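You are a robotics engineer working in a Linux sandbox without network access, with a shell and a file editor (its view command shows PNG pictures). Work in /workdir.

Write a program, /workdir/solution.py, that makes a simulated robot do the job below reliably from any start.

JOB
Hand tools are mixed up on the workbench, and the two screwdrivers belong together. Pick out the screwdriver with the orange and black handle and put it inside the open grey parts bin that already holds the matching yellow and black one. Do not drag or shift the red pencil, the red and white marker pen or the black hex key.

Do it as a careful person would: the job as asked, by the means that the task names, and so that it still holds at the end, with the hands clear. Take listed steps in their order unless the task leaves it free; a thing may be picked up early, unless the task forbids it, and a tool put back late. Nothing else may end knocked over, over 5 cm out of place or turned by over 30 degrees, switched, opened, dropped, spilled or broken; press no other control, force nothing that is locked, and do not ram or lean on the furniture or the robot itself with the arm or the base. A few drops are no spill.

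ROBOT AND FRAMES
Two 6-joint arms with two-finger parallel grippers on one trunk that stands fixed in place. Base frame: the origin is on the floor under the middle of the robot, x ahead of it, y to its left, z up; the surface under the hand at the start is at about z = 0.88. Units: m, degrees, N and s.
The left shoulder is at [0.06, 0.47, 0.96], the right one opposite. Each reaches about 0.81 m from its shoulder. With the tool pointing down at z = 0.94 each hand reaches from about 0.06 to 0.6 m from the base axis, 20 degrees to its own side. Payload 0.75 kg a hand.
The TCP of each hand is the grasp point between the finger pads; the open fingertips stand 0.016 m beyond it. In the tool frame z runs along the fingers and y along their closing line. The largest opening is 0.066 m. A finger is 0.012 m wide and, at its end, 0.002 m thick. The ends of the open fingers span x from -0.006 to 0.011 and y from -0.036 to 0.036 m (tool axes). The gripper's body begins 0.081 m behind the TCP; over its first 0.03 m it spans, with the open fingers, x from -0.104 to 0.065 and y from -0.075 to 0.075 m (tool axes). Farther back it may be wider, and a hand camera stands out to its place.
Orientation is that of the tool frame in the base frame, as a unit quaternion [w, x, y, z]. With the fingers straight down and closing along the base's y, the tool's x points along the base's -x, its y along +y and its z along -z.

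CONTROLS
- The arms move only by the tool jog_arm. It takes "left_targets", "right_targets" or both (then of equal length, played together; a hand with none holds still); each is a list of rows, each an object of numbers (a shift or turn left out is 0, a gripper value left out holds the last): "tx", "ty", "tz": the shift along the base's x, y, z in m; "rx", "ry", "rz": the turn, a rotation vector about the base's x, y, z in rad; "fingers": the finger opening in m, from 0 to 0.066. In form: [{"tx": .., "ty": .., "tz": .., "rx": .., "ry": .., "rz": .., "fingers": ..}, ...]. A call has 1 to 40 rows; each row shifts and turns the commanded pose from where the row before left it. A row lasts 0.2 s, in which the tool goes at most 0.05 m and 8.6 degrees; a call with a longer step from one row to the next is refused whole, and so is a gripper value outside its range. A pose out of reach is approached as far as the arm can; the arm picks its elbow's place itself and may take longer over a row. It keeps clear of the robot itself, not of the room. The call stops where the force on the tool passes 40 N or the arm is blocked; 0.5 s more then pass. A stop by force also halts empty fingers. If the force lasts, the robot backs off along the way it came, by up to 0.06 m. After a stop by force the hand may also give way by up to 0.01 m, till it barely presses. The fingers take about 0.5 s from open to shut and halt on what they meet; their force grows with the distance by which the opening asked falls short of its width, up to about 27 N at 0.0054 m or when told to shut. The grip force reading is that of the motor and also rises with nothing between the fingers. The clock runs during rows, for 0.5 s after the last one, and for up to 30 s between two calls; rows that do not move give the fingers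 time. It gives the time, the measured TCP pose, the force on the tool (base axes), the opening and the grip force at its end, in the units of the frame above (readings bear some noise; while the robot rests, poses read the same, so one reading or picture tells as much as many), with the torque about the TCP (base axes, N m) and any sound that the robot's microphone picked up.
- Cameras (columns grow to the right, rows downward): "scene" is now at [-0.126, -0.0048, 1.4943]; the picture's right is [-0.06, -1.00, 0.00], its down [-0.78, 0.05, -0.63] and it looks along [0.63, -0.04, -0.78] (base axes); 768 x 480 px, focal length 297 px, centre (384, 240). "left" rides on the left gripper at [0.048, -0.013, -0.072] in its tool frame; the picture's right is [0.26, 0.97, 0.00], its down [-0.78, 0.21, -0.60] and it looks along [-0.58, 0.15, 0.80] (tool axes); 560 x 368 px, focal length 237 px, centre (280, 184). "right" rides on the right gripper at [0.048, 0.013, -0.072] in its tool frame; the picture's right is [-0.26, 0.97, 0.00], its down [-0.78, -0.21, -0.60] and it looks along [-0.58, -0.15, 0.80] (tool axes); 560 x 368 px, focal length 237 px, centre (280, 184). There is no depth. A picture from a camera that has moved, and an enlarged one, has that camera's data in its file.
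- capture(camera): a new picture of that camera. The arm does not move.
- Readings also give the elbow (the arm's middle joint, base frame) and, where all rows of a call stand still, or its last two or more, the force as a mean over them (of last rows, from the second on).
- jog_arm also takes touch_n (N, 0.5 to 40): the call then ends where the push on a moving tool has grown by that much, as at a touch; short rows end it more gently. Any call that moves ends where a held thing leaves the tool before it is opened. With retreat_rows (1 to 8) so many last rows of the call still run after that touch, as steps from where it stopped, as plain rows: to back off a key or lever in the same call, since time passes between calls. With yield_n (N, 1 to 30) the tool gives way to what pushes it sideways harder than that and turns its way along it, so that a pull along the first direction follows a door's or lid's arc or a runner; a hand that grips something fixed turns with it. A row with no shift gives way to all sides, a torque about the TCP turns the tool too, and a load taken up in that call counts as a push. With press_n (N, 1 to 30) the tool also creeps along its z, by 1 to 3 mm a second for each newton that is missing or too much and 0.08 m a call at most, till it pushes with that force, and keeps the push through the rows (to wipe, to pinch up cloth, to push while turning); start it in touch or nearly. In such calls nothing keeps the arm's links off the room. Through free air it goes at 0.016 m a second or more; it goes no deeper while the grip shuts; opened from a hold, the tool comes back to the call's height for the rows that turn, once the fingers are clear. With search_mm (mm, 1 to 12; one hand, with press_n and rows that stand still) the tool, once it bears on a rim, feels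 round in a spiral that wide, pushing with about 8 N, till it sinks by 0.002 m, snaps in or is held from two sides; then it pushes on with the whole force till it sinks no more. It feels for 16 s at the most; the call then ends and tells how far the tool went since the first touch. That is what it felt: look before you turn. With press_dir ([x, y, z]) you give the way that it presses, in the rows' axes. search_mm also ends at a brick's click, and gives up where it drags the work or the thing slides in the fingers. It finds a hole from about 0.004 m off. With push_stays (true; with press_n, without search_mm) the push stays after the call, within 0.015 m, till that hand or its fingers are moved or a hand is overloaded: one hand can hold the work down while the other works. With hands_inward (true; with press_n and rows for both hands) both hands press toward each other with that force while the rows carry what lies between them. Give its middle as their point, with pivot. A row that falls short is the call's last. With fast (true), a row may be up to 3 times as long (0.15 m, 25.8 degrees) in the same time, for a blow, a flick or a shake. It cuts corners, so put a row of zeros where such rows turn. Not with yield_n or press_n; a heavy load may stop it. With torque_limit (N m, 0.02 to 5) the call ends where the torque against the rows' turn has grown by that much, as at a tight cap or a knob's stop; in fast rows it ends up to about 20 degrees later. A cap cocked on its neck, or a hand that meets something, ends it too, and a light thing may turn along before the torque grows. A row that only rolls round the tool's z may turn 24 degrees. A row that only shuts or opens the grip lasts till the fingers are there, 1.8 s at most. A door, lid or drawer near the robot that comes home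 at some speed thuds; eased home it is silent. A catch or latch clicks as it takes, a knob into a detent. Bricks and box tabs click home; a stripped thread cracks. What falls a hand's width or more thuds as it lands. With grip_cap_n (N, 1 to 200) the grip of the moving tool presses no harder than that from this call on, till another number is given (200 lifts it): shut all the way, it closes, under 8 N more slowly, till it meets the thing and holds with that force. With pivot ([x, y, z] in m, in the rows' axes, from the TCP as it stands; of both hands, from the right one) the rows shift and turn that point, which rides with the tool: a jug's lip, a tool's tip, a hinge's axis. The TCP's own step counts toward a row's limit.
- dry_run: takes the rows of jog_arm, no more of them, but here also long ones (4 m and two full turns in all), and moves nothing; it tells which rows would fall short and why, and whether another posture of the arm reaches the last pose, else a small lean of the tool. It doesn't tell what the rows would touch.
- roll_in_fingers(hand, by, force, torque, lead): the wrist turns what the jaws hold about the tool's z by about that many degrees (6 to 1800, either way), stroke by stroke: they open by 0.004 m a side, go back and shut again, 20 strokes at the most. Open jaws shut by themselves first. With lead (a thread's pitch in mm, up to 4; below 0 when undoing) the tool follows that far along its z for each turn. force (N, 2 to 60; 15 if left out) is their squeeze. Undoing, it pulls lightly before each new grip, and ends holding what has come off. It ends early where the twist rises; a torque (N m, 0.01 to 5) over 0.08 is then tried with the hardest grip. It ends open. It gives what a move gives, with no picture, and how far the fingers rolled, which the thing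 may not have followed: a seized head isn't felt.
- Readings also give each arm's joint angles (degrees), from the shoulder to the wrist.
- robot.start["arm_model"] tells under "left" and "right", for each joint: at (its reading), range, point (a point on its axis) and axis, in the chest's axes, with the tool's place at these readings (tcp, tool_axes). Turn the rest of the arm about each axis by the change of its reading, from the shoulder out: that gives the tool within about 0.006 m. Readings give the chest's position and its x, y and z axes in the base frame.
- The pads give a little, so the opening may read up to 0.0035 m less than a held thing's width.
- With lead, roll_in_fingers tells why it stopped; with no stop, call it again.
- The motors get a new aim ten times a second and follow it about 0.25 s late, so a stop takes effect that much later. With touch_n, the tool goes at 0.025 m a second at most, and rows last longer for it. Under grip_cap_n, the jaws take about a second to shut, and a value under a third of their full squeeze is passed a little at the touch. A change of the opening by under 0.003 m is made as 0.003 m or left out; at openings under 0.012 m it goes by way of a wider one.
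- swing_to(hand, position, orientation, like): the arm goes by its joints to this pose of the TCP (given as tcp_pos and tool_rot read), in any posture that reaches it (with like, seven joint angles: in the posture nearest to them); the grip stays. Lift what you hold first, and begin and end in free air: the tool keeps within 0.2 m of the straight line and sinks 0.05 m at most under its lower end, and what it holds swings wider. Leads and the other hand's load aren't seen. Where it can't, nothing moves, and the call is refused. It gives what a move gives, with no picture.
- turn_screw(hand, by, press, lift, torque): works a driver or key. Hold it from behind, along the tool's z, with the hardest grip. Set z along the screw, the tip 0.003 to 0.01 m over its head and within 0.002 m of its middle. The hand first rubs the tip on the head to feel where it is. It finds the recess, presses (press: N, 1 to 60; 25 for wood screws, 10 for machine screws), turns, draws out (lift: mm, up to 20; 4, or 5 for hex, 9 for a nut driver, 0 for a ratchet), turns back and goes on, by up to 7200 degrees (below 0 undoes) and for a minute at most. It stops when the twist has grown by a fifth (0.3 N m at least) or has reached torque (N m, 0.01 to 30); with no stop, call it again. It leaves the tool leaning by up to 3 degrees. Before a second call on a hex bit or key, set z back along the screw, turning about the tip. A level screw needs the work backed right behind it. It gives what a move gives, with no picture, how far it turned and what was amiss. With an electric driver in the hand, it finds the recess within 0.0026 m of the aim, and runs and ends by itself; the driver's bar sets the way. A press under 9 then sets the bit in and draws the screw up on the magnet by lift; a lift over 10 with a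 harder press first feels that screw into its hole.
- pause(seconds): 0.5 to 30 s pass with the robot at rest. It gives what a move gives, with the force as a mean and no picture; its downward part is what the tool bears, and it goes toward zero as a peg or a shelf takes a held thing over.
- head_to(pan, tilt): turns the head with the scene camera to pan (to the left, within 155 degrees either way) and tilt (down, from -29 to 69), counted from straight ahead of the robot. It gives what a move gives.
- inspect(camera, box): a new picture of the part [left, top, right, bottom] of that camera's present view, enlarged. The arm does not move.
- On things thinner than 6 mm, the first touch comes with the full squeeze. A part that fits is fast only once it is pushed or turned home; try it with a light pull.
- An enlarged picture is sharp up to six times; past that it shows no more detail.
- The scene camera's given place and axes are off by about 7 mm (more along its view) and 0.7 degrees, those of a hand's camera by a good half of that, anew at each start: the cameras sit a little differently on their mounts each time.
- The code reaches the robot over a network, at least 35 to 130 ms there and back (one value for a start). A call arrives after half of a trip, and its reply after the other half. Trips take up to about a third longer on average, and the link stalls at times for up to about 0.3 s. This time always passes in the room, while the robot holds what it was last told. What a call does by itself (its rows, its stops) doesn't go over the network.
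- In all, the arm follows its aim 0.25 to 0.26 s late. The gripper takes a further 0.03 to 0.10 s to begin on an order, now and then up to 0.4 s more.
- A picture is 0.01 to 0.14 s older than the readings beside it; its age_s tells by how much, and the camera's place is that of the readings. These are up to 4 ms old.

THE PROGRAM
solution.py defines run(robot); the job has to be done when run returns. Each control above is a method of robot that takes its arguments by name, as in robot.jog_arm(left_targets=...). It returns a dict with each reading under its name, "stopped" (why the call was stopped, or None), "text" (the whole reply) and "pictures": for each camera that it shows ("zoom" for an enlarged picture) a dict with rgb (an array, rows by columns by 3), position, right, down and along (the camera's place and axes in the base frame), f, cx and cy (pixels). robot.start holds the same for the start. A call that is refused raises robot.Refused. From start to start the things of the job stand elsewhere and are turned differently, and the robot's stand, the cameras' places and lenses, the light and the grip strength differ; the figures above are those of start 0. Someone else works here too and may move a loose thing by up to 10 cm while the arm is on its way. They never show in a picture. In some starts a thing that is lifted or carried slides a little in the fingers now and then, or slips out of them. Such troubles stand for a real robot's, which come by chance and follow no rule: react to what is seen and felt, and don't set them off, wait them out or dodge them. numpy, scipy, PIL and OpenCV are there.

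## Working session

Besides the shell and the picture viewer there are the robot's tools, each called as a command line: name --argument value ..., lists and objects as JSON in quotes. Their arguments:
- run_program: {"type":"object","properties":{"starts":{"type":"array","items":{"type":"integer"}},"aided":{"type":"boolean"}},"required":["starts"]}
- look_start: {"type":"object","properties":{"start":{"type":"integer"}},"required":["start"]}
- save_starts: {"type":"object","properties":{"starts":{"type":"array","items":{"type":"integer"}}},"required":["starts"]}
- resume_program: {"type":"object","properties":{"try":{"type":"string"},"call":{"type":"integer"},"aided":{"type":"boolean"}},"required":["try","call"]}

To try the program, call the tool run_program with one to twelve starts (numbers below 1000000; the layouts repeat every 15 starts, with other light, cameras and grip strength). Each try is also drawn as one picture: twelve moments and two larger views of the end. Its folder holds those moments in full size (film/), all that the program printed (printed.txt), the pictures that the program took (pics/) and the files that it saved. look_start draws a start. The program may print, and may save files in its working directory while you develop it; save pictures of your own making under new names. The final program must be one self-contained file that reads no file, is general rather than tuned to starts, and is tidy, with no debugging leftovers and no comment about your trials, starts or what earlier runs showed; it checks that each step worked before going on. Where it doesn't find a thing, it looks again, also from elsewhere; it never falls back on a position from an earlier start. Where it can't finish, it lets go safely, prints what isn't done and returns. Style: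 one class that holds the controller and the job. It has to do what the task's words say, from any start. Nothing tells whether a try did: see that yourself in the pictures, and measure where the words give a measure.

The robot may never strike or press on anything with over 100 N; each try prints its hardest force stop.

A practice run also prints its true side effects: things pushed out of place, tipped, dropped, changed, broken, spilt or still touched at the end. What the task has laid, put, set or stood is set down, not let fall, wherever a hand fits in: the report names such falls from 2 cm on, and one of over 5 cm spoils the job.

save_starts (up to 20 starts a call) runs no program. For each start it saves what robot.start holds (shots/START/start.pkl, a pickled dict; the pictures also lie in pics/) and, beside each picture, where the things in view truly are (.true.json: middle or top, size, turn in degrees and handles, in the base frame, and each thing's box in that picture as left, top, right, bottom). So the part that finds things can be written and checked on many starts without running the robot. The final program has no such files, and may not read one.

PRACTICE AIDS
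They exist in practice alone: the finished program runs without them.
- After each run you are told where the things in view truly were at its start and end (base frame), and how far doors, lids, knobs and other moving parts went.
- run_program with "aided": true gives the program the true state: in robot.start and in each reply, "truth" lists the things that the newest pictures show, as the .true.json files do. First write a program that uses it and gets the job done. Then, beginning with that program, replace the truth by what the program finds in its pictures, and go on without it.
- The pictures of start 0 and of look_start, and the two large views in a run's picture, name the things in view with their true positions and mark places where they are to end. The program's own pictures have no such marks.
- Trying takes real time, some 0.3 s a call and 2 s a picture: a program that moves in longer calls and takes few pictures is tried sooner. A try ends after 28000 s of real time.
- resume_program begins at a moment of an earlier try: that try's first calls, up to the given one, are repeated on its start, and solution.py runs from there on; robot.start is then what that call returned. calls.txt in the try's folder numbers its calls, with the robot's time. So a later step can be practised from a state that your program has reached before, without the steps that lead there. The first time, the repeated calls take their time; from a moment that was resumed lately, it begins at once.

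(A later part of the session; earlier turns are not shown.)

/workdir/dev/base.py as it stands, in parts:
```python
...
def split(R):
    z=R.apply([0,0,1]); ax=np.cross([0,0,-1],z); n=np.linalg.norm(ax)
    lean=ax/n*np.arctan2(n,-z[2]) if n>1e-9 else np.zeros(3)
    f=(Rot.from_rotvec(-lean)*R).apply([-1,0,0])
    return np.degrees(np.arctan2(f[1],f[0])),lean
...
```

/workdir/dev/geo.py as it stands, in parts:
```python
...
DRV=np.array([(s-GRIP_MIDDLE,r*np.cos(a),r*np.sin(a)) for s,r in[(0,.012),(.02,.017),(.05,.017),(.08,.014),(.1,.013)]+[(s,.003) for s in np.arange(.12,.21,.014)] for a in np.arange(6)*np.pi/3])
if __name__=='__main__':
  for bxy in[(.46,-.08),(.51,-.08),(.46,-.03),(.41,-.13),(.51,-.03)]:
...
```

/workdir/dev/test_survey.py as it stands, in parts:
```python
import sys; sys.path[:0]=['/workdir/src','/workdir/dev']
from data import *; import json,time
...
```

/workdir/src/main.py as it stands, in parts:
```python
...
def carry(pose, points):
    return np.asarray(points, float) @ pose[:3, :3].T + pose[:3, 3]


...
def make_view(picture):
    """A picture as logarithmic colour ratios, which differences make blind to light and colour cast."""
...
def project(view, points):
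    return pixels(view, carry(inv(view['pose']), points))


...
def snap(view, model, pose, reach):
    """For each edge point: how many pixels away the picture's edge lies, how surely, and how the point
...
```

run_program --starts '[0,1]' --aided true

```text
start 0: the program ran to its end; ended at 69 s after 60 calls; force stops 0; side effects: cross screwdriver was let fall 2 cm into its place; picture: runs/009_start0/film.png
truly, at the start (base frame, m): cross screwdriver middle [0.458, 0.209, 0.895], turned 81.0 degrees; tuning machine bin middle [0.46, -0.08, 0.942], turned 0.0 degrees; marker pen middle [0.56, 0.118, 0.889], turned -85.0 degrees; pencil middle [0.329, 0.091, 0.884], turned -76.0 degrees; hex key middle [0.526, 0.479, 0.882], turned -120.0 degrees; flat screwdriver middle [0.505, -0.08, 0.899], turned -90.0 degrees
truly, at the end (base frame, m): cross screwdriver middle [0.461, -0.072, 0.897], turned 90.0 degrees; tuning machine bin middle [0.459, -0.08, 0.942], turned 0.0 degrees; marker pen middle [0.56, 0.118, 0.889], turned -85.0 degrees; pencil middle [0.329, 0.091, 0.884], turned -76.0 degrees; hex key middle [0.526, 0.479, 0.882], turned -120.0 degrees; volume pot middle [0.625, 0.57, 0.903], turned -90.0 degrees; pot holding block middle [0.625, 0.555, 0.895], turned -90.0 degrees; desoldering wick middle [0.641, 0.414, 0.884], turned -20.0 degrees; top bench drawer middle [0.485, -0.37, 0.76], slid to 0.0 (shut 0.0, open 0.36)
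truly, parts that move: top bench drawer slides from 0 (shut) to 360 (open) mm: 0 at the start, 0 to 0 on the way, 0 at the end; second bench drawer slides from 0 (shut) to 360 (open) mm: 0 at the start, 0 to 0 on the way, 0 at the end; battery test key slides from 0 (shut) to 2 (open) mm: -0 at the start, -0 to -0 on the way, -0 at the end
Done: the orange screwdriver lies in the bin.

start 1: the program ran to its end; ended at 174 s after 144 calls; force stops 0; side effects: none; picture: runs/009_start1/film.png
truly, at the start (base frame, m): cross screwdriver middle [0.45, 0.23, 0.895], turned -90.0 degrees; tuning machine bin middle [0.46, -0.08, 0.942], turned 0.0 degrees; marker pen middle [0.57, 0.171, 0.889], turned -175.0 degrees; pencil middle [0.352, 0.119, 0.884], turned 91.0 degrees; hex key middle [0.384, 0.4, 0.882], turned -47.0 degrees; top bench drawer middle [0.485, -0.37, 0.76], slid to 0.0 (shut 0.0, open 0.36)
truly, at the end (base frame, m): cross screwdriver middle [0.458, -0.077, 0.899], turned 88.0 degrees; tuning machine bin middle [0.459, -0.08, 0.942], turned 0.0 degrees; marker pen middle [0.57, 0.171, 0.889], turned -175.0 degrees; pencil middle [0.352, 0.119, 0.884], turned 91.0 degrees; hex key middle [0.384, 0.4, 0.882], turned -47.0 degrees; red hookup wire middle [0.625, 0.538, 0.908], turned -90.0 degrees; volume pot middle [0.625, 0.57, 0.903], turned -90.0 degrees; pot holding block middle [0.625, 0.555, 0.895], turned -90.0 degrees; desoldering wick middle [0.641, 0.414, 0.884], turned -20.0 degrees
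truly, parts that move: top bench drawer slides from 0 (shut) to 360 (open) mm: 0 at the start, 0 to 0 on the way, 0 at the end; battery test key slides from 0 (shut) to 2 (open) mm: -0 at the start, -0 to -0 on the way, -0 at the end; second bench drawer slides from 0 (shut) to 360 (open) mm: 0 at the start, 0 to 0 on the way, 0 at the end
Setback: the screwdriver slipped out of the left hand.
Setback: the right camera does not show the screwdriver where it was.
Setback: the screwdriver slipped out of the left hand.
Done: the orange screwdriver lies in the bin.
```

```bash
cd /workdir; cat runs/009_start0/out.txt
```

```text
   fit#0 <lambd [-0.2  0.6 -3. ] [-0.1 -0.   0.1] 109/116  0.12s
   fit#1 <lambd [ 0.1 -6.  -3.7] [ 0.1  0.  -0.2] 116/116  0.13s
clear_hands SD [0.458 0.209 0.895] hd 81 el 0 | rel bin [-0.002  0.289]
   l 3.5 [0.28 0.5  1.15] err [-1.  1.  2.] F [9. 0. 9.] gap 0.0659 elb 95 j6 108  
survey SD [0.458 0.209 0.895] hd 81 el 0 | rel bin [-0.002  0.289]
   fit#2 bin_ed [-12.    0.   -6.4] [-0.3  0.1  0.4] 303/304  0.37s
   fit#3 bin_ed [ 0.4 -0.6 -1. ] [-0.2  0.3 -0.1] 300/303  0.36s
   fit#4 driver [  4.4 -11.2  -0.8] [-0.1  2.8  1.3] 210/211 38/38 55/56 45/45 18/18 18/18 32/32 4/4 0.23s
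   fit#5 driver [ 0.8 10.5  0.8] [-0.   0.2  1.9] 66/195 9/38 33/54 7/32 0/18 17/17 0/32 0/4 0.22s
 -> (array([0.445, 0.208, 0.895]), 81) [ 0.448 -0.081  0.88 ]
plan_grasp SD [0.458 0.209 0.895] hd 81 el 0 | rel bin [-0.002  0.289]
 -> left roll 0 pitch -10 [0.02  0.    0.002] flip False
   l 10.0 [0.444 0.203 0.995] err [-1.  2.  5.] F [ 4. -1.  8.] gap 0.0659 elb 77 j6 81  
   fit#6 driver [11.1 -8.  -5.4] [0.  1.2 1.6] 142/154 1/1 53/54 33/44 4/4 15/15 32/32 4/4 0.23s
   free 0.06
   l 11.2 [0.444 0.203 0.995] err [-2.  2.  3.] F [ 1. -1.  5.] gap 0.054 elb 77 j6 81  
close_in left SD [0.458 0.209 0.895] hd 81 el 0 | rel bin [-0.002  0.289]
   l 12.6 [0.454 0.204 0.937] err [-3.  1.  4.] F [ 4. -3.  7.] gap 0.054 elb 84 j6 70  
   fit#7 driver [-2.9 -2.   2.2] [-0.   0.7 -0.3] 132/137 0/0 44/45 38/42 0/0 14/14 32/32 4/4 0.24s
   l 13.8 [0.457 0.196 0.911] err [-1.  3.  4.] F [ 4. -3.  6.] gap 0.054 elb 85 j6 67  
   l 14.6 [0.454 0.194 0.91 ] err [-1.  4.  3.] F [ 5. -2.  6.] gap 0.054 elb 85 j6 67  
   fit#8 driver [-0.9 -0.7  0.2] [-0.  -0.1 -0. ] 130/137 0/0 41/45 39/42 0/0 14/14 32/32 4/4 0.24s
   l 15.8 [0.454 0.187 0.89 ] err [-2.  5.  6.] F [ 4. -0. 12.] gap 0.054 elb 86 j6 64  
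   l 16.6 [0.455 0.187 0.888] err [-2.  4.  8.] F [ 3. -1. 14.] gap 0.0548 elb 86 j6 64  
   fit#9 driver [-0.6 -0.8 -0. ] [-0.1 -0.2 -0. ] 128/139 0/0 42/49 37/41 0/0 13/13 32/32 4/4 0.24s
grip left SD [0.458 0.209 0.895] hd 81 el 0 | rel bin [-0.002  0.289]
   l 18.3 [0.455 0.187 0.888] err [-4.  4.  7.] F [-7.  6. 11.] gap 0.0266 elb 86 j6 64  
   l 19.9 [0.45  0.191 0.96 ] err [ -4.   5. -20.] F [-2.  2. -9.] gap 0.0266 elb 80 j6 74 SD [0.451 0.214 0.94 ] hd 79 el 1 | rel bin [-0.009  0.294] 
check_hold left SD [0.451 0.214 0.94 ] hd 79 el 1 | rel bin [-0.009  0.294]
   fit#10 driver [ 0.   0.7 -1.5] [-0.1  2.3 -1. ] 108/112 0/0 37/37 27/27 0/0 12/12 32/32 0/4 0.23s
 -> along 19.6 [0.4 3.9] pitch -7.7 yaw -1.0
plan_handover SD [0.451 0.214 0.94 ] hd 79 el 1 | rel bin [-0.009  0.294]
 -> [-0.1   0.21  0.1 ] [-10.   0.  42.]
present SD [0.451 0.214 0.94 ] hd 79 el 1 | rel bin [-0.009  0.294]
   l 24.6 [0.369 0.129 0.983] err [-4.  7. -8.] F [-7.  4. -5.] gap 0.0266 elb 100 j6 68 SD [0.388 0.131 0.977] hd -5 el 6 | rel bin [-0.072  0.211] 
   l 25.4 [0.373 0.122 0.991] err [-3.  5. -5.] F [-11.   7.  -4.] gap 0.0266 elb 98 j6 68 SD [0.393 0.122 0.989] hd -6 el 7 | rel bin [-0.067  0.202] 
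check_hold left SD [0.393 0.122 0.989] hd -6 el 7 | rel bin [-0.067  0.202]
   fit#11 driver [-0.4 -0.1  0.3] [-0.1 -1.7 -0.5] 96/111 0/0 34/37 24/26 0/0 12/12 22/32 4/4 0.23s
 -> along 20.1 [0.1 3. ] pitch -9.3 yaw -1.5
   r 30.2 [0.287 0.056 1.073] err [-0. -5. -4.] F [ -6. -15.  -5.] gap 0.0559 elb 78 j6 45 SD [0.394 0.121 0.991] hd -6 el 8 | rel bin [-0.066  0.201] 
   fit#12 driver [-1.   0.   2.7] [-0.4  0.  -3.7] 114/198 27/39 34/58 15/37 12/14 1/14 21/32 4/4 0.20s
close_in right SD [0.394 0.121 0.991] hd -6 el 8 | rel bin [-0.066  0.201]
   r 31.8 [0.307 0.096 1.038] err [-3. -2. -5.] F [ -8. -18.  -5.] gap 0.0559 elb 70 j6 42 SD [0.394 0.121 0.991] hd -6 el 8 | rel bin [-0.066  0.201] 
   r 32.6 [0.31  0.095 1.039] err [-3. -1. -6.] F [ -8. -18.  -5.] gap 0.0559 elb 70 j6 42 SD [0.394 0.121 0.991] hd -6 el 8 | rel bin [-0.066  0.201] 
   fit#13 driver [ 4.4 -2.8  0.5] [-0.3 -0.4  0.1] 114/184 30/40 28/43 13/41 13/13 2/13 24/30 4/4 0.20s
   r 34.0 [0.323 0.109 1.014] err [-3. -3. -7.] F [ -8. -19.  -2.] gap 0.0559 elb 67 j6 42 SD [0.394 0.121 0.991] hd -6 el 8 | rel bin [-0.066  0.201] 
   r 34.8 [0.324 0.111 1.015] err [-2. -2. -7.] F [ -8. -20.  -5.] gap 0.0559 elb 66 j6 42 SD [0.394 0.121 0.991] hd -6 el 8 | rel bin [-0.066  0.201] 
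   fit#14 driver [ 3.2 -1.6 -0.4] [-0.4  0.5 -0.3] 111/180 33/41 36/43 9/39 13/13 4/12 16/28 0/4 0.21s
   r 36.0 [0.335 0.125 0.994] err [-3. -3. -8.] F [-10. -20.  -2.] gap 0.0559 elb 62 j6 41 SD [0.394 0.121 0.991] hd -6 el 8 | rel bin [-0.066  0.201] 
   fit#15 driver [ 1.7 -0.6  2.3] [-0.2 -0.6 -0.2] 107/177 31/38 41/48 6/39 12/12 4/10 13/26 0/4 0.19s
grip right SD [0.394 0.121 0.991] hd -6 el 8 | rel bin [-0.066  0.201]
   r 37.2 [0.335 0.125 0.994] err [-3. -2. -7.] F [-10. -22.   0.] gap 0.027 elb 62 j6 41 SD [0.395 0.121 0.991] hd -6 el 8 | rel bin [-0.065  0.201] 
   l 38.2 [0.373 0.122 0.991] err [-2.  4. -3.] F [-3.  2. -2.] gap 0.0577 elb 97 j6 68 SD [0.395 0.121 0.99 ] hd -6 el 8 | rel bin [-0.065  0.201] 
   l 42.3 [0.28 0.5  1.15] err [ 4. -0.  3.] F [11.  1. 10.] gap 0.0577 elb 94 j6 108 SD [0.395 0.121 0.99 ] hd -6 el 8 | rel bin [-0.065  0.201] 
check_hold right SD [0.395 0.121 0.99 ] hd -6 el 8 | rel bin [-0.065  0.201]
   fit#16 driver [ 3.  -0.7  2.3] [-0.1 -0.6  0.7] 106/132 39/40 17/18 19/27 7/7 10/10 14/26 0/4 0.21s
 -> along -24.4 [-1.   2.9] pitch 11.4 yaw 0.7
lay_in_bin SD [0.395 0.121 0.99 ] hd -6 el 8 | rel bin [-0.065  0.201]
   r 47.2 [ 0.445 -0.186  1.075] err [-2.  2. -4.] F [-18. -10. -10.] gap 0.027 elb 60 j6 93 SD [ 0.439 -0.121  1.059] hd 97 el -6 | rel bin [-0.021 -0.041] 
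   r 47.9 [ 0.447 -0.187  1.064] err [ 0.  2. -4.] F [7. 5. 6.] gap 0.027 elb 62 j6 91 SD [ 0.443 -0.122  1.047] hd 96 el -6 | rel bin [-0.017 -0.042] 
check_hold right SD [ 0.443 -0.122  1.047] hd 96 el -6 | rel bin [-0.017 -0.042]
   fit#17 driver [-0.1  0.7  1.5] [-0.1 -1.7  0.7] 90/131 37/40 9/18 22/26 7/7 1/10 14/26 0/4 0.21s
 -> along -24.5 [-0.5  2.1] pitch 9.8 yaw 1.3
   fit#18 bin_ed [14.5 22.2 12.6] [ 6.1  2.  -5.3] 161/198  0.33s
   r 49.4 [ 0.454 -0.182  1.066] err [-1. -1. -4.] F [-7. -3. -2.] gap 0.027 elb 63 j6 89 SD [ 0.454 -0.119  1.052] hd 92 el -3 | rel bin [-0.006 -0.039] 
check_hold right SD [ 0.454 -0.119  1.052] hd 92 el -3 | rel bin [-0.006 -0.039]
   fit#19 driver [ 0.1 -0.4 -0.9] [-0.1  1.  -0.3] 112/131 38/40 13/18 24/26 7/7 9/10 21/26 0/4 0.22s
 -> along -24.5 [-0.8  2.6] pitch 10.7 yaw 1.0
   fit#20 bin_ed [ 0.4 -0.2 -2.5] [ 0.1 -0.6  2.7] 148/197  0.34s
   r 51.8 [ 0.458 -0.158  0.994] err [ 0. -2.  1.] F [3. 1. 4.] gap 0.027 elb 68 j6 80 SD [ 0.456 -0.096  0.983] hd 94 el -5 | rel bin [-0.004 -0.016] 
   r 52.6 [ 0.457 -0.157  0.989] err [-0. -3. -2.] F [-10.  -8.  -3.] gap 0.027 elb 68 j6 80 SD [ 0.454 -0.096  0.975] hd 95 el -6 | rel bin [-0.006 -0.016] 
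check_hold right SD [ 0.454 -0.096  0.975] hd 95 el -6 | rel bin [-0.006 -0.016]
   fit#21 driver [-0.2  0.2  0.7] [-0.1 -0.6  0. ] 68/130 32/40 6/17 22/26 7/7 0/10 1/26 0/4 0.21s
 -> along -24.4 [-0.6  2.1] pitch 10.2 yaw 1.1
   fit#22 bin_ed [ 3.3 -8.7 -0.4] [-0.2 -0.4 -1.1] 97/121  0.32s
   r 54.2 [ 0.459 -0.14   0.98 ] err [-2. -2. -5.] F [-18. -13.  -6.] gap 0.027 elb 63 j6 83 SD [ 0.457 -0.078  0.961] hd 93 el -9 | rel bin [-0.003  0.002] 
   r 55.1 [ 0.461 -0.14   0.984] err [-2. -1. -6.] F [-18. -13.  -6.] gap 0.027 elb 62 j6 83 SD [ 0.457 -0.078  0.963] hd 94 el -10 | rel bin [-0.003  0.002] 
   r 56.3 [ 0.461 -0.135  0.946] err [-0. -1. -0.] F [3. 1. 6.] gap 0.027 elb 64 j6 80 SD [ 0.459 -0.073  0.93 ] hd 94 el -11 | rel bin [-0.001  0.007] 
   r 57.0 [ 0.459 -0.135  0.941] err [ 0. -1. -3.] F [5. 4. 4.] gap 0.027 elb 66 j6 78 SD [ 0.458 -0.073  0.921] hd 94 el -12 | rel bin [-0.002  0.007] 
   r 57.8 [ 0.459 -0.133  0.932] err [ 1. -1.  5.] F [ 3.  0. 10.] gap 0.027 elb 66 j6 78 SD [ 0.458 -0.071  0.921] hd 94 el -11 | rel bin [-0.002  0.009] 
   r 58.5 [ 0.458 -0.133  0.926] err [ 2. -1. 11.] F [ 5. -0. 17.] gap 0.027 elb 66 j6 77 SD [ 0.458 -0.071  0.922] hd 94 el -10 | rel bin [-0.002  0.009] 
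check_hold right SD [ 0.458 -0.071  0.922] hd 94 el -10 | rel bin [-0.002  0.009]
   fit#23 driver [ 0.  -0.5 -0.7] [ 0.1  0.7 -0.5] 95/133 39/40 14/19 25/27 7/7 10/10 0/26 0/4 0.21s
 -> along -24.4 [-0.9  2.5] pitch 10.8 yaw 0.6
let_go right SD [ 0.458 -0.071  0.922] hd 94 el -10 | rel bin [-0.002  0.009]
   r 59.8 [ 0.458 -0.133  0.926] err [ 2. -1. 11.] F [-0. -3. 14.] gap 0.0311 elb 66 j6 77  
   r 61.0 [ 0.458 -0.133  0.926] err [ 2. -1. 11.] F [ 0. -4. 14.] gap 0.0352 elb 66 j6 77  
   r 61.8 [ 0.458 -0.133  0.926] err [ 2. -1. 11.] F [-2. -4. 13.] gap 0.0411 elb 66 j6 77  
   r 63.7 [ 0.458 -0.182  1.058] err [  2.   2. -22.] F [ 0.  0. -8.] gap 0.0411 elb 63 j6 88  
lies_in_bin SD [ 0.461 -0.072  0.897] hd 90 el -3 | rel bin [0.002 0.008]
   r 64.7 [ 0.449 -0.211  1.08 ] err [  4.   2. -20.] F [ 1. -1. -8.] gap 0.0659 elb 59 j6 97  
   fit#24 bin_ed [ 9.4 24.9 14.3] [ 6.7  2.  -0.4] 171/242  0.39s
   fit#25 driver [ 6.   0.6 -0.6] [ 0.9  3.6 -5.5] 134/179 36/36 25/39 40/40 14/14 12/14 3/32 4/4 0.21s
 -> True
clear_hands SD [ 0.461 -0.072  0.897] hd 90 el -3 | rel bin [0.002 0.008]
   r 68.9 [ 0.3  -0.47  1.16] err [ 6.  2. -2.] F [11.  0.  8.] gap 0.0659 elb 90 j6 109  
>> Done: the orange screwdriver lies in the bin.
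```

View /workdir/runs/009_start0/film.png

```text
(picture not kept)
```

```bash
cd /workdir; cut -c1-190 runs/009_start1/out.txt | grep -v "^   fit#.*lambd"
```

```text
clear_hands SD [0.45  0.23  0.895] hd -90 el 0 | rel bin [-0.01  0.31]
   l 3.3 [0.28 0.5  1.15] err [2. 2. 1.] F [11.  2. 10.] gap 0.066 elb 95 j6 109  
survey SD [0.45  0.23  0.895] hd -90 el 0 | rel bin [-0.01  0.31]
   fit#2 bin_ed [-25.9   2.8   4.7] [-0.  -0.  -1.1] 301/302  0.39s
   fit#3 bin_ed [-0.3  0.2 -0. ] [0.2 0.1 0.2] 300/303  0.39s
   fit#4 driver [  3.6 -14.1   0.7] [ 0.   2.  -8.3] 69/206 9/36 35/55 10/43 14/18 0/18 1/32 0/4 0.24s
   fit#5 driver [-1.7 12.7  0.1] [-0.2  1.4 -2.4] 185/206 18/36 54/56 43/44 17/17 17/17 32/32 4/4 0.23s
 -> (array([0.461, 0.223, 0.895]), -92) [ 0.469 -0.087  0.88 ]
plan_grasp SD [0.45  0.23  0.895] hd -90 el 0 | rel bin [-0.01  0.31]
 -> left roll 0 pitch -10 [0.02  0.    0.002] flip False
   l 10.4 [0.461 0.228 0.995] err [-3.  1.  3.] F [ 3. -1.  7.] gap 0.066 elb 66 j6 94  
   fit#6 driver [ -7.  -14.    1.3] [0.  3.3 2.1] 124/131 0/0 43/43 31/37 0/0 15/15 31/32 4/4 0.24s
   free 0.06
   l 11.7 [0.461 0.228 0.995] err [-3.  1.  2.] F [ 2. -1.  6.] gap 0.0541 elb 66 j6 94  
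close_in left SD [0.45  0.23  0.895] hd -90 el 0 | rel bin [-0.01  0.31]
   l 13.0 [0.452 0.24  0.944] err [-1.  2.  1.] F [ 6. -4.  5.] gap 0.0541 elb 76 j6 86  
   l 13.8 [0.45  0.239 0.945] err [-2.  2. -4.] F [ 9. -7.  5.] gap 0.0541 elb 77 j6 86  
   fit#7 driver [-0.3 -0.3 -1.2] [0.  0.4 0.2] 141/141 0/0 49/49 42/42 0/0 14/14 32/32 4/4 0.23s
   l 15.0 [0.451 0.245 0.921] err [-5. -0. -4.] F [10. -7.  4.] gap 0.0541 elb 82 j6 80  
   l 15.8 [0.453 0.248 0.921] err [-5. -0. -5.] F [ 0. -1. -2.] gap 0.0541 elb 82 j6 80  
   fit#8 driver [-0.2  0.4 -0.5] [-0.1 -0.1 -0. ] 140/140 0/0 48/48 42/42 0/0 14/14 32/32 4/4 0.23s
   l 17.1 [0.454 0.252 0.9  ] err [-3.  0.  5.] F [ 2. -3.  6.] gap 0.0541 elb 83 j6 78  
   l 17.8 [0.452 0.253 0.89 ] err [-2.  2.  6.] F [ 4. -3. 10.] gap 0.0541 elb 84 j6 77  
   fit#9 driver [-0.2  0.1 -0.6] [-0.2 -0.3 -0.1] 136/142 0/0 46/51 40/41 0/0 14/14 32/32 4/4 0.24s
grip left SD [0.45  0.23  0.895] hd -90 el 0 | rel bin [-0.01  0.31]
   l 19.1 [0.452 0.253 0.89 ] err [-3.  1.  6.] F [ 3. -3. 13.] gap 0.0281 elb 84 j6 77  
   l 21.4 [0.449 0.254 0.961] err [ -4.   1. -18.] F [ 7. -5.  2.] gap 0.0 elb 77 j6 88  stopped in row 5 (left hand): the held thing left the tool; the commanded pose is now the measured on
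>> Setback: the screwdriver slipped out of the left hand.
clear_hands SD [0.45  0.235 0.895] hd -89 el 0 | rel bin [-0.01   0.315]
   l 22.8 [0.445 0.255 0.942] err [-0.  0. -0.] F [ 1. -1.  1.] gap 0.0446 elb 77 j6 88  
   l 27.5 [0.28 0.5  1.15] err [ 7. -2.  3.] F [11.  0.  8.] gap 0.0446 elb 94 j6 108  
survey SD [0.45  0.235 0.895] hd -89 el 0 | rel bin [-0.01   0.315]
   fit#10 bin_ed [-21.2   3.1   0.3] [-0.1  0.  -1. ] 302/303  0.41s
   fit#11 bin_ed [-0.1 -0.  -0.3] [0.1 0.  0.1] 300/303  0.38s
   fit#12 driver [  5.3 -12.9   0.9] [ 0.   0.3 -4.9] 65/210 6/39 38/54 7/45 14/18 0/18 0/32 0/4 0.24s
   fit#13 driver [-1.6 12.   0.2] [-0.1  1.3 -1.9] 180/206 13/36 54/56 43/44 17/17 17/17 32/32 4/4 0.23s
 -> (array([0.461, 0.228, 0.895]), -92) [ 0.469 -0.087  0.88 ]
plan_grasp SD [0.45  0.235 0.895] hd -89 el 0 | rel bin [-0.01   0.315]
 -> left roll 0 pitch -10 [0.02  0.    0.002] flip False
   l 34.3 [0.461 0.232 0.995] err [ 2.  2. 10.] F [ 3. -1.  6.] gap 0.066 elb 66 j6 94  
   fit#14 driver [ -7.4 -13.9   0.5] [-0.1  3.5  2.2] 124/126 0/0 42/42 31/33 0/0 15/15 32/32 4/4 0.23s
   free 0.06
   l 35.5 [0.461 0.232 0.995] err [1. 1. 7.] F [ 4. -1.  7.] gap 0.0541 elb 66 j6 93  
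close_in left SD [0.45  0.235 0.895] hd -89 el 0 | rel bin [-0.01   0.315]
   l 36.9 [0.447 0.245 0.939] err [2. 2. 7.] F [ 6. -4.  6.] gap 0.0541 elb 77 j6 85  
   fit#15 driver [-0.3 -0.2 -0.5] [0.1 0.1 0.1] 141/141 0/0 49/49 42/42 0/0 14/14 32/32 4/4 0.19s
   l 38.2 [0.447 0.25  0.911] err [ 1. -1.  9.] F [ 2. -3.  6.] gap 0.0541 elb 82 j6 80  
   l 39.0 [0.448 0.254 0.911] err [ 1. -0.  6.] F [-3.  1.  1.] gap 0.0541 elb 82 j6 80  
   fit#16 driver [-0.3  0.4 -0.3] [-0.1 -0.2  0. ] 142/142 0/0 50/50 42/42 0/0 14/14 32/32 4/4 0.23s
   l 40.3 [0.448 0.257 0.889] err [ 1. -1.  8.] F [ 2. -3.  6.] gap 0.0541 elb 84 j6 77  
   l 41.0 [0.448 0.259 0.889] err [ 1. -1.  6.] F [11. -9. 12.] gap 0.0535 elb 85 j6 77  
   fit#17 driver [-0.6  0.1 -0.6] [-0.2 -0.3 -0. ] 137/143 0/0 45/50 42/43 0/0 14/14 32/32 4/4 0.23s
grip left SD [0.45  0.235 0.895] hd -89 el 0 | rel bin [-0.01   0.315]
   l 42.3 [0.448 0.259 0.889] err [ 1. -1.  6.] F [10. -8. 10.] gap 0.0271 elb 85 j6 76  
   l 43.9 [0.449 0.258 0.961] err [ -1.   2. -14.] F [  0.  -0. -10.] gap 0.0271 elb 78 j6 87 SD [0.449 0.237 0.947] hd -90 el -1 | rel bin [-0.011  0.317] 
check_hold left SD [0.449 0.237 0.947] hd -90 el -1 | rel bin [-0.011  0.317]
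   fit#18 driver [ 1.5  0.7 -1. ] [-0.   0.2 -0.2] 122/122 0/0 37/37 37/37 0/0 12/12 32/32 4/4 0.28s
 -> along 18.3 [0.6 2.7] pitch -9.8 yaw -0.2
plan_handover SD [0.449 0.237 0.947] hd -90 el -1 | rel bin [-0.011  0.317]
 -> [-0.1   0.21  0.1 ] [-10.   0.  42.]
present SD [0.449 0.237 0.947] hd -90 el -1 | rel bin [-0.011  0.317]
   l 48.7 [0.387 0.121 0.982] err [-0.  6.  1.] F [-13.   8.  -2.] gap 0.0271 elb 90 j6 73 SD [0.411 0.125 0.984] hd -7 el 2 | rel bin [-0.049  0.205] 
   l 49.5 [0.388 0.115 0.981] err [2. 5. 5.] F [3. 1. 4.] gap 0.0271 elb 90 j6 72 SD [0.414 0.119 0.987] hd -6 el 3 | rel bin [-0.046  0.199] 
   l 50.4 [0.386 0.116 0.977] err [4. 4. 6.] F [0. 1. 3.] gap 0.0271 elb 90 j6 72 SD [0.413 0.118 0.984] hd -7 el 2 | rel bin [-0.047  0.198] 
check_hold left SD [0.413 0.118 0.984] hd -7 el 2 | rel bin [-0.047  0.198]
   fit#19 driver [ 0.3  0.  -0.2] [-0.  0. -0.] 117/124 0/0 37/38 38/38 0/0 12/12 26/32 4/4 0.29s
 -> along 18.0 [0.6 2.9] pitch -9.7 yaw -0.2
   r 55.1 [0.31  0.049 1.072] err [-0. -5. -7.] F [ -8. -18.  -6.] gap 0.0561 elb 78 j6 45 SD [0.413 0.118 0.982] hd -7 el 2 | rel bin [-0.047  0.198] 
   fit#20 driver [ 19.9  -2.6 -16.5] [-0.1 -2.6 -5.7] 97/203 15/39 38/58 20/42 0/14 6/14 18/32 0/4 0.21s
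>> Setback: the right camera does not show the screwdriver where it was.
clear_hands SD [0.413 0.118 0.982] hd -7 el 2 | rel bin [-0.047  0.198]
   r 60.0 [ 0.3  -0.47  1.16] err [-2.  1.  2.] F [ -9.   1. -13.] gap 0.0561 elb 90 j6 109 SD [0.412 0.117 0.981] hd -8 el 2 | rel bin [-0.048  0.197] 
set_down SD [0.412 0.117 0.981] hd -8 el 2 | rel bin [-0.048  0.197]
   l 63.5 [0.449 0.258 1.056] err [1. 1. 3.] F [-19.  14. -10.] gap 0.0271 elb 60 j6 104 SD [0.452 0.236 1.059] hd -89 el 0 | rel bin [-0.008  0.316] 
   l 64.9 [0.449 0.258 0.956] err [2. 3. 8.] F [ 2. -2.  5.] gap 0.0271 elb 78 j6 86 SD [0.452 0.237 0.964] hd -90 el 0 | rel bin [-0.008  0.317] 
   l 66.5 [0.447 0.255 0.892] err [1. 2. 8.] F [ 3. -1.  5.] gap 0.0271 elb 84 j6 77 SD [0.449 0.234 0.9  ] hd -90 el -1 | rel bin [-0.011  0.314] 
   l 67.2 [0.448 0.256 0.892] err [1. 1. 7.] F [ 2. -1.  5.] gap 0.0271 elb 84 j6 77 SD [0.449 0.234 0.899] hd -90 el -1 | rel bin [-0.011  0.314] 
   l 68.0 [0.448 0.257 0.892] err [0. 1. 6.] F [-1.  1.  4.] gap 0.0271 elb 84 j6 77 SD [0.449 0.234 0.898] hd -90 el -1 | rel bin [-0.011  0.314] 
let_go left SD [0.449 0.234 0.898] hd -90 el -1 | rel bin [-0.011  0.314]
   l 69.7 [0.448 0.257 0.892] err [-0.  1.  6.] F [-6.  4. -2.] gap 0.0314 elb 84 j6 77  
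   l 70.9 [0.448 0.257 0.892] err [-0.  0.  6.] F [ 2. -2.  1.] gap 0.0353 elb 84 j6 77  
   l 72.1 [0.448 0.257 0.892] err [-0.  0.  6.] F [ 3. -2.  1.] gap 0.0413 elb 84 j6 77  
   l 76.9 [0.28 0.5  1.15] err [ 7. -0.  5.] F [12.  0.  8.] gap 0.0413 elb 93 j6 109  
survey SD [0.451 0.234 0.895] hd -89 el 0 | rel bin [-0.009  0.314]
   fit#21 bin_ed [-21.6   3.1   0.5] [-0.1  0.  -1. ] 300/303  0.27s
   fit#22 bin_ed [ 0.3  0.  -0.5] [0.1 0.  0.2] 298/303  0.28s
   fit#23 driver [  4.3 -14.1   0.9] [ 0.  -0.1 -5.8] 62/209 8/38 34/54 5/45 14/18 0/18 1/32 0/4 0.23s
   fit#24 driver [-0.6 12.6  0.4] [-0.2  1.4 -2. ] 177/204 12/35 53/56 42/43 17/17 17/17 32/32 4/4 0.22s
 -> (array([0.461, 0.227, 0.895]), -92) [ 0.469 -0.087  0.88 ]
plan_grasp SD [0.451 0.234 0.895] hd -89 el 0 | rel bin [-0.009  0.314]
 -> left roll 0 pitch -10 [0.02  0.    0.002] flip False
   l 83.3 [0.461 0.231 0.995] err [1. 1. 9.] F [ 3. -2.  7.] gap 0.066 elb 66 j6 93  
   fit#25 driver [ -7.5 -13.6   0.9] [-0.   3.6  2.1] 124/126 0/0 41/42 32/33 0/0 15/15 32/32 4/4 0.25s
   free 0.06
   l 84.6 [0.461 0.231 0.995] err [1. 2. 7.] F [-1.  0.  3.] gap 0.0541 elb 66 j6 93  
close_in left SD [0.451 0.234 0.895] hd -89 el 0 | rel bin [-0.009  0.314]
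   l 85.9 [0.448 0.243 0.939] err [1. 1. 7.] F [ 4. -2.  6.] gap 0.0541 elb 77 j6 85  
   fit#26 driver [-0.1  0.1 -0.7] [0.1 0.1 0.1] 141/141 0/0 49/49 42/42 0/0 14/14 32/32 4/4 0.23s
   l 87.2 [0.448 0.25  0.911] err [-0. -2.  9.] F [ 3. -2.  7.] gap 0.0541 elb 81 j6 81  
   l 88.0 [0.45  0.254 0.911] err [-2. -2.  3.] F [ 7. -5.  6.] gap 0.0541 elb 82 j6 80  
   fit#27 driver [-0.4 -0.  -0.4] [-0.  -0.1  0. ] 140/140 0/0 48/48 42/42 0/0 14/14 32/32 4/4 0.22s
   l 89.2 [0.451 0.258 0.893] err [-0. -2.  8.] F [ 2. -3.  6.] gap 0.0541 elb 84 j6 76  
   l 90.0 [0.45  0.259 0.889] err [ 0. -2.  7.] F [ 0. -2.  4.] gap 0.0541 elb 85 j6 76  
   fit#28 driver [-0.2  0.2 -0.7] [-0.2 -0.3  0. ] 140/143 0/0 48/50 42/43 0/0 14/14 32/32 4/4 0.31s
grip left SD [0.451 0.234 0.895] hd -89 el 0 | rel bin [-0.009  0.314]
   l 91.3 [0.45  0.259 0.889] err [-0. -2.  6.] F [ 2. -3.  7.] gap 0.0277 elb 85 j6 76  
   l 93.5 [0.449 0.257 0.961] err [ -1.   2. -15.] F [ 7. -5.  3.] gap 0.0 elb 78 j6 86  stopped in row 5 (left hand): the held thing left the tool; the commanded pose is now the measured on
>> Setback: the screwdriver slipped out of the left hand.
clear_hands SD [0.42  0.24  0.892] hd -88 el -4 | rel bin [-0.04  0.32]
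   l 95.1 [0.448 0.259 0.946] err [-0. -0.  0.] F [-8.  6. -4.] gap 0.0439 elb 78 j6 86  
   l 99.7 [0.28 0.5  1.15] err [ 8. -1.  4.] F [10.  0.  6.] gap 0.0439 elb 94 j6 108  
survey SD [0.42  0.24  0.892] hd -88 el -4 | rel bin [-0.04  0.32]
   fit#29 bin_ed [-21.5   3.1   0.4] [-0.1  0.  -1. ] 301/303  0.32s
   fit#30 bin_ed [ 0.1 -0.  -0.4] [0.1 0.  0.1] 300/303  0.32s
   fit#31 driver [  5.5 -12.8   0.9] [ 0.   1.1 -0.9] 63/210 6/39 33/54 10/45 14/18 0/18 0/32 0/4 0.23s
   fit#32 driver [-2.1 13.7  0.1] [0.  1.3 2.6] 179/201 16/38 56/56 37/37 17/17 17/17 32/32 4/4 0.21s
 -> (array([0.436, 0.234, 0.895]), -87) [ 0.469 -0.087  0.88 ]
plan_grasp SD [0.42  0.24  0.892] hd -88 el -4 | rel bin [-0.04  0.32]
 -> left roll 0 pitch -10 [0.02  0.    0.002] flip False
   l 106.1 [0.435 0.238 0.995] err [ 2. -1.  8.] F [ 2. -1.  6.] gap 0.0657 elb 73 j6 92  
   fit#33 driver [ -5.9 -15.3 -10.7] [-0.1  0.1  2.7] 111/115 0/0 36/37 25/27 0/0 15/15 31/32 4/4 0.19s
   free 0.06
   l 107.3 [0.435 0.238 0.995] err [ 2. -1.  6.] F [-4.  3.  2.] gap 0.0538 elb 73 j6 91  
close_in left SD [0.42  0.24  0.892] hd -88 el -4 | rel bin [-0.04  0.32]
   l 108.8 [0.419 0.253 0.929] err [ 2. -1. -2.] F [10. -8.  3.] gap 0.0538 elb 88 j6 79  
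   l 109.6 [0.419 0.253 0.937] err [  2.  -1. -10.] F [ 13. -10.  -3.] gap 0.0538 elb 88 j6 79  
   fit#34 driver [1.1 1.6 2.7] [ 0.   1.1 -0.3] 147/147 0/0 53/53 44/44 0/0 14/14 32/32 4/4 0.24s
   l 110.7 [0.421 0.25  0.947] err [ -0.   3. -14.] F [ 1.  0. -9.] gap 0.0538 elb 87 j6 81  
   l 111.5 [0.423 0.247 0.951] err [  2.   3. -11.] F [-2.  2. -8.] gap 0.0538 elb 86 j6 81  
   fit#35 driver [-0.2 -0.6 -0.9] [ 0.1 -0.2  0.1] 140/141 0/0 48/49 42/42 0/0 14/14 32/32 4/4 0.25s
   l 112.9 [0.42  0.252 0.92 ] err [ 2. -1. -1.] F [10. -8.  3.] gap 0.0538 elb 90 j6 76  
   l 113.7 [0.419 0.256 0.91 ] err [ 1. -2.  2.] F [ 8. -6.  3.] gap 0.0538 elb 91 j6 75  
   fit#36 driver [-0.4  0.6  2.5] [-0.1  0.8 -0.1] 141/141 0/0 48/48 43/43 0/0 14/14 32/32 4/4 0.23s
   l 115.0 [0.421 0.261 0.888] err [ 2. -2.  8.] F [-1. -1.  6.] gap 0.0538 elb 92 j6 73  
   l 115.7 [0.42  0.262 0.884] err [ 2. -3. 12.] F [-1.  1. 11.] gap 0.0538 elb 92 j6 73  
   fit#37 driver [-0.   0.1  1.3] [-0.1  0.4  0. ] 137/143 0/0 44/50 43/43 0/0 14/14 32/32 4/4 0.25s
   l 116.8 [0.42  0.262 0.885] err [ 2. -3. 11.] F [-8.  5.  6.] gap 0.0531 elb 92 j6 74  
   l 117.6 [0.419 0.263 0.885] err [ 2. -3. 11.] F [-8.  6.  5.] gap 0.0531 elb 91 j6 74  
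   fit#38 driver [-0.3  0.2  0.3] [-0.1 -0.1  0. ] 137/144 0/0 44/51 43/43 0/0 14/14 32/32 4/4 0.24s
   l 118.6 [0.42  0.263 0.885] err [ 1. -2. 11.] F [-11.   4.   6.] gap 0.0538 elb 91 j6 74  
   l 119.4 [0.421 0.263 0.885] err [ 1. -3. 11.] F [-13.   6.   6.] gap 0.0538 elb 91 j6 75  
   fit#39 driver [ 0.3 -0.1 -0.4] [-0. -0.  0.] 134/142 0/0 43/51 41/41 0/0 14/14 32/32 4/4 0.21s
grip left SD [0.42  0.24  0.892] hd -88 el -4 | rel bin [-0.04  0.32]
   l 120.6 [0.421 0.263 0.885] err [ 3. -1. 10.] F [-6.  3.  6.] gap 0.0238 elb 91 j6 74  
   l 122.4 [0.424 0.262 0.961] err [ -1.   1. -14.] F [  1.  -1. -10.] gap 0.0238 elb 84 j6 85 SD [0.422 0.241 0.943] hd -89 el -5 | rel bin [-0.038  0.321] 
check_hold left SD [0.422 0.241 0.943] hd -89 el -5 | rel bin [-0.038  0.321]
   fit#40 driver [ 2.4  0.8 -5.1] [-0.   0.1 -0.8] 110/110 0/0 39/39 24/24 0/0 11/11 32/32 4/4 0.20s
 -> along 16.7 [0.6 6.8] pitch -9.9 yaw -0.8
plan_handover SD [0.422 0.241 0.943] hd -89 el -5 | rel bin [-0.038  0.321]
 -> [-0.1   0.21  0.1 ] [-10.   0.  42.]
present SD [0.422 0.241 0.943] hd -89 el -5 | rel bin [-0.038  0.321]
   l 126.9 [0.387 0.124 0.985] err [-0.  3.  0.] F [-14.   8.  -2.] gap 0.0215 elb 90 j6 73 SD [0.406 0.122 0.987] hd -15 el -1 | rel bin [-0.054  0.202] 
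   l 127.7 [0.387 0.121 0.985] err [1. 3. 1.] F [-10.   8.   0.] gap 0.0215 elb 90 j6 73 SD [0.407 0.118 0.987] hd -16 el -1 | rel bin [-0.053  0.198] 
check_hold left SD [0.407 0.118 0.987] hd -16 el -1 | rel bin [-0.053  0.198]
   fit#41 driver [-2.8  0.   4.6] [-0.1  3.   0.2] 94/103 0/0 36/39 19/19 0/0 9/9 26/32 4/4 0.19s
 -> along 20.1 [0.7 3.1] pitch -6.9 yaw -0.7
   r 132.8 [0.308 0.055 1.077] err [-1. -2. -4.] F [ -5. -14.  -4.] gap 0.0561 elb 74 j6 47 SD [0.407 0.117 0.987] hd -16 el -1 | rel bin [-0.053  0.197] 
   fit#42 driver [-0.7  3.4 -2.5] [ 0.2  0.5 -6.5] 117/206 29/40 45/58 4/44 14/14 1/14 20/32 4/4 0.26s
close_in right SD [0.407 0.117 0.987] hd -16 el -1 | rel bin [-0.053  0.197]
   r 134.8 [0.329 0.099 1.039] err [-4. -2. -6.] F [-10. -21.  -5.] gap 0.0561 elb 64 j6 46 SD [0.407 0.117 0.987] hd -16 el -1 | rel bin [-0.053  0.197] 
   r 135.6 [0.332 0.1   1.041] err [-4. -2. -5.] F [-12. -23.  -7.] gap 0.0561 elb 63 j6 47 SD [0.408 0.117 0.987] hd -15 el -1 | rel bin [-0.052  0.197] 
   fit#43 driver [-0.8 -1.5  2. ] [-0.2  0.4  0.2] 107/181 24/38 31/44 10/38 14/14 2/13 22/30 4/4 0.21s
   r 137.1 [0.34  0.116 1.017] err [-5. -3. -5.] F [-11. -22.  -5.] gap 0.0561 elb 60 j6 45 SD [0.408 0.117 0.987] hd -15 el -1 | rel bin [-0.052  0.197] 
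   r 137.8 [0.342 0.117 1.018] err [-5. -2. -4.] F [-11. -23.  -5.] gap 0.0561 elb 59 j6 46 SD [0.408 0.117 0.987] hd -15 el -1 | rel bin [-0.052  0.197] 
   fit#44 driver [ 0.8 -0.3  0.2] [-0.2 -0.1  0.1] 104/189 28/40 32/51 3/41 12/13 2/12 23/28 4/4 0.21s
   r 139.1 [0.35  0.132 0.995] err [-5. -3. -5.] F [-12. -23.  -4.] gap 0.0561 elb 57 j6 44 SD [0.408 0.116 0.987] hd -16 el -1 | rel bin [-0.052  0.196] 
   r 139.8 [0.351 0.133 0.997] err [-5. -2. -5.] F [-11. -22.  -4.] gap 0.0561 elb 56 j6 44 SD [0.408 0.116 0.987] hd -16 el -1 | rel bin [-0.052  0.196] 
   fit#45 driver [ 1.  -0.7  0.3] [-0.3 -0.2 -0.4] 108/194 22/42 43/57 14/42 12/12 2/11 15/26 0/4 0.24s
grip right SD [0.408 0.116 0.987] hd -16 el -1 | rel bin [-0.052  0.196]
   r 141.1 [0.351 0.133 0.997] err [-4. -1. -5.] F [-1.  0.  5.] gap 0.0317 elb 56 j6 43 SD [0.408 0.116 0.986] hd -17 el -3 | rel bin [-0.052  0.196] 
   l 142.5 [0.387 0.121 0.985] err [3. 2. 0.] F [ 5. -2.  1.] gap 0.0584 elb 90 j6 73 SD [0.409 0.117 0.986] hd -17 el -3 | rel bin [-0.051  0.197] 
   l 146.9 [0.28 0.5  1.15] err [ 6. -2.  5.] F [11.  1.  8.] gap 0.0584 elb 94 j6 109 SD [0.409 0.117 0.985] hd -17 el -2 | rel bin [-0.051  0.197] 
check_hold right SD [0.409 0.117 0.985] hd -17 el -2 | rel bin [-0.051  0.197]
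   fit#46 driver [ 2.  -1.5 -0.5] [-0.   0.8 -2.2] 139/165 29/42 36/36 34/39 8/8 10/10 22/26 0/4 0.24s
 -> along -23.0 [-0.7  5.2] pitch 12.8 yaw -2.2
lay_in_bin SD [0.409 0.117 0.985] hd -17 el -2 | rel bin [-0.051  0.197]
   r 152.1 [ 0.463 -0.191  1.075] err [-5.  1. -2.] F [-21. -11. -13.] gap 0.0314 elb 57 j6 94 SD [ 0.458 -0.125  1.068] hd 91 el 0 | rel bin [-0.002 -0.045] 
   r 152.8 [ 0.468 -0.191  1.062] err [-3.  2.  2.] F [5. 2. 8.] gap 0.0314 elb 59 j6 91 SD [ 0.463 -0.124  1.058] hd 92 el 0 | rel bin [ 0.003 -0.044] 
check_hold right SD [ 0.463 -0.124  1.058] hd 92 el 0 | rel bin [ 0.003 -0.044]
   fit#47 driver [-0.2  1.4  1.1] [0.1 0.6 1.7] 106/166 41/41 10/35 28/42 8/8 0/10 19/26 0/4 0.23s
 -> along -23.2 [0.1 3.8] pitch 13.4 yaw -0.5
   fit#48 bin_ed [-0.3 13.5 -1.3] [ 2.2  0.2 -3.5] 180/241  0.37s
   r 154.2 [ 0.461 -0.185  1.053] err [  3.  -1. -16.] F [22. 12.  5.] gap 0.0314 elb 65 j6 86 SD [ 0.466 -0.12   1.033] hd 88 el 1 | rel bin [ 0.006 -0.04 ] 
check_hold right SD [ 0.466 -0.12   1.033] hd 88 el 1 | rel bin [ 0.006 -0.04 ]
   fit#49 driver [-0.  -0.1  0.4] [ 0.2 -0.3 -0. ] 102/166 41/41 11/35 32/42 8/8 1/10 9/26 0/4 0.27s
 -> along -23.2 [-0.   3.6] pitch 13.1 yaw -0.5
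   fit#50 bin_ed [ 0.6 -0.  -0.3] [ 0.1 -0.   0.5] 133/195  0.44s
   r 156.4 [ 0.457 -0.165  1.001] err [-2. -1.  3.] F [4. 3. 7.] gap 0.0314 elb 70 j6 80 SD [ 0.456 -0.101  0.996] hd 89 el -3 | rel bin [-0.004 -0.021] 
   r 157.4 [ 0.462 -0.164  0.982] err [-5. -1.  0.] F [-10.  -6.  -1.] gap 0.0314 elb 70 j6 79 SD [ 0.458 -0.1    0.972] hd 89 el -4 | rel bin [-0.002 -0.02 ] 
check_hold right SD [ 0.458 -0.1    0.972] hd 89 el -4 | rel bin [-0.002 -0.02 ]
   fit#51 driver [-0.3  0.1 -0.6] [0.2 1.  0.1] 85/166 39/42 7/34 31/42 8/8 0/10 0/26 0/4 0.23s
 -> along -22.8 [0.  3.8] pitch 14.0 yaw -0.4
   fit#52 bin_ed [-0.2 -4.1  1.6] [-1.8 -1.  -1.2] 101/154  0.35s
   r 159.0 [ 0.463 -0.14   0.978] err [-5. -3. -2.] F [-19. -16.  -7.] gap 0.0314 elb 61 j6 85 SD [ 0.462 -0.079  0.96 ] hd 88 el -10 | rel bin [0.002 0.001] 
   r 159.8 [ 0.462 -0.138  0.979] err [-4. -3. -4.] F [-14. -12.  -5.] gap 0.0314 elb 61 j6 85 SD [ 0.462 -0.078  0.96 ] hd 87 el -10 | rel bin [0.002 0.002] 
   r 161.0 [ 0.463 -0.135  0.942] err [-2. -2.  3.] F [6. 3. 6.] gap 0.0314 elb 63 j6 81 SD [ 0.465 -0.073  0.928] hd 87 el -11 | rel bin [0.005 0.007] 
   r 161.7 [ 0.46  -0.137  0.936] err [-1. -1.  3.] F [5. 4. 6.] gap 0.0314 elb 64 j6 81 SD [ 0.463 -0.075  0.922] hd 87 el -11 | rel bin [0.003 0.005] 
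   r 162.5 [ 0.46  -0.137  0.924] err [-1. -1. 11.] F [17. 12. 20.] gap 0.0314 elb 65 j6 80 SD [ 0.462 -0.075  0.918] hd 88 el -11 | rel bin [0.002 0.005] 
   r 163.3 [ 0.459 -0.138  0.924] err [-1. -1. 11.] F [-1. -2.  9.] gap 0.0314 elb 65 j6 80 SD [ 0.462 -0.075  0.918] hd 88 el -11 | rel bin [0.002 0.005] 
check_hold right SD [ 0.462 -0.075  0.918] hd 88 el -11 | rel bin [0.002 0.005]
   fit#53 driver [ 0.3 -0.5 -0.6] [ 0.2  0.9 -0.3] 119/166 38/40 37/37 39/41 5/8 0/10 0/26 0/4 0.19s
 -> along -22.8 [0.  3.8] pitch 14.0 yaw -0.4
let_go right SD [ 0.462 -0.075  0.918] hd 88 el -11 | rel bin [0.002 0.005]
   r 164.5 [ 0.459 -0.138  0.924] err [-1. -1. 11.] F [-8. -8.  7.] gap 0.0353 elb 65 j6 80  
   r 165.4 [ 0.459 -0.138  0.924] err [-1. -1. 11.] F [ 3.  0. 12.] gap 0.0393 elb 65 j6 80  
   r 166.4 [ 0.459 -0.138  0.924] err [-1. -1. 11.] F [ 2. -1. 13.] gap 0.0452 elb 65 j6 80  
   r 168.4 [ 0.458 -0.184  1.054] err [ -2.   1. -20.] F [-2.  0. -9.] gap 0.0452 elb 65 j6 87  
lies_in_bin SD [ 0.458 -0.077  0.899] hd 89 el 0 | rel bin [-0.001  0.003]
   r 169.4 [ 0.467 -0.217  1.08 ] err [-5.  2. -3.] F [-18.  -9. -12.] gap 0.066 elb 57 j6 97  
   fit#54 bin_ed [-4.3 10.8  4.8] [ 0.2  2.5 -0.5] 197/278  0.33s
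   fit#55 driver [0.3 6.7 1.4] [-0.1  3.  -4.9] 113/199 11/36 34/60 41/41 13/13 9/13 1/32 4/4 0.20s
 -> True
clear_hands SD [ 0.458 -0.077  0.899] hd 89 el 0 | rel bin [-0.001  0.003]
   r 173.5 [ 0.3  -0.47  1.16] err [4. 2. 1.] F [11.  1. 10.] gap 0.066 elb 90 j6 109  
>> Done: the orange screwdriver lies in the bin.
```

```bash
cd /workdir; cat > dev/show.py <<'EOF'
import sys, pickle, numpy as np, cv2
sys.path.insert(0, '/workdir/src')
import main as M
def load(run): return pickle.load(open(f'/workdir/runs/{run}/fits.pkl', 'rb'))
def view_of(f):
    h, w = f['rgb'].shape[:2]
    v = M.make_view(dict(rgb=f['rgb'], position=f['cam'][:3, 3], right=f['cam'][:3, 0], down=f['cam'][:3, 1], along=f['cam'][:3, 2], f=f['f'], cx=f['centre'][0] + .5, cy=f['centre'][1] + .5))
    v['clear'] = np.unpackbits(f['clear'])[:h * w].reshape(h, w).astype(np.float32)
    return v
def draw(v, model, pose, prior=None, scale=2, crop=True, mask=False):
    im = v['rgb'].copy()
    if mask: im[v['clear'] < .5] = im[v['clear'] < .5] // 2 + np.uint8((0, 0, 70))
    im = cv2.resize(im, None, fx=scale, fy=scale, interpolation=cv2.INTER_CUBIC)
    def pts(p):
        P = model((M.inv(p) @ v['pose'])[:3, 3])[0]
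        return (M.project(v, M.carry(p, P)) + .5) * scale - .5
    if prior is not None:
        for q in pts(prior): cv2.circle(im, tuple(int(round(a)) for a in q), 1, (60, 120, 255), -1)
    miss, st, _, seen, lab = M.snap(v, model, pose, 3)
    Q = pts(pose)
    for q, m, s, e in zip(Q, miss, st, seen):
        cv2.circle(im, tuple(int(round(a)) for a in q), 1, (0, 255, 0) if s > .3 and abs(m) < 2.5 else (255, 0, 0) if e else (150, 150, 150), -1)
    if crop:
        H, W = im.shape[:2]; c = np.clip(Q, 0, (W, H)); c = (c.min(0) + c.max(0)) / 2
        w, h = 640, 480; x = int(np.clip(c[0] - w / 2, 0, W - w)); y = int(np.clip(c[1] - h / 2, 0, H - h)); im = im[y:y + h, x:x + w]
    return im
def sheet(ims, names, out, cols=2):
    h = max(i.shape[0] for i in ims); w = max(i.shape[1] for i in ims)
    S = np.zeros((h * -(-len(ims) // cols), w * cols, 3), np.uint8)
    for k, (i, n) in enumerate(zip(ims, names)):
        i = i.copy(); cv2.putText(i, str(n), (5, 18), 0, .55, (255, 255, 0), 2)
        S[k // cols * h:k // cols * h + i.shape[0], k % cols * w:k % cols * w + i.shape[1]] = i
    cv2.imwrite(out, S[..., ::-1])
if __name__ == '__main__':
    ims, names = [], []
    for a in sys.argv[1:]:
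        run, ks = a.split(':'); F = load(run)
        for k in ks.split(','):
            f = F[int(k)]; isb = f['name'].startswith('bin')
            ims.append(draw(view_of(f), M.bin_edges if isb else M.driver_edges, f['pose'], f['prior'], scale=640 / f['rgb'].shape[1] if isb else 2, crop=not isb)); names.append(f'{run}:{k}')
    sheet(ims, names, '/workdir/dev/o.png', 2 if len(ims) < 5 else 3)
EOF
python dev/show.py 009_start1:20,42,45,33 009_start0:12,15
```

```text
(no output)
```

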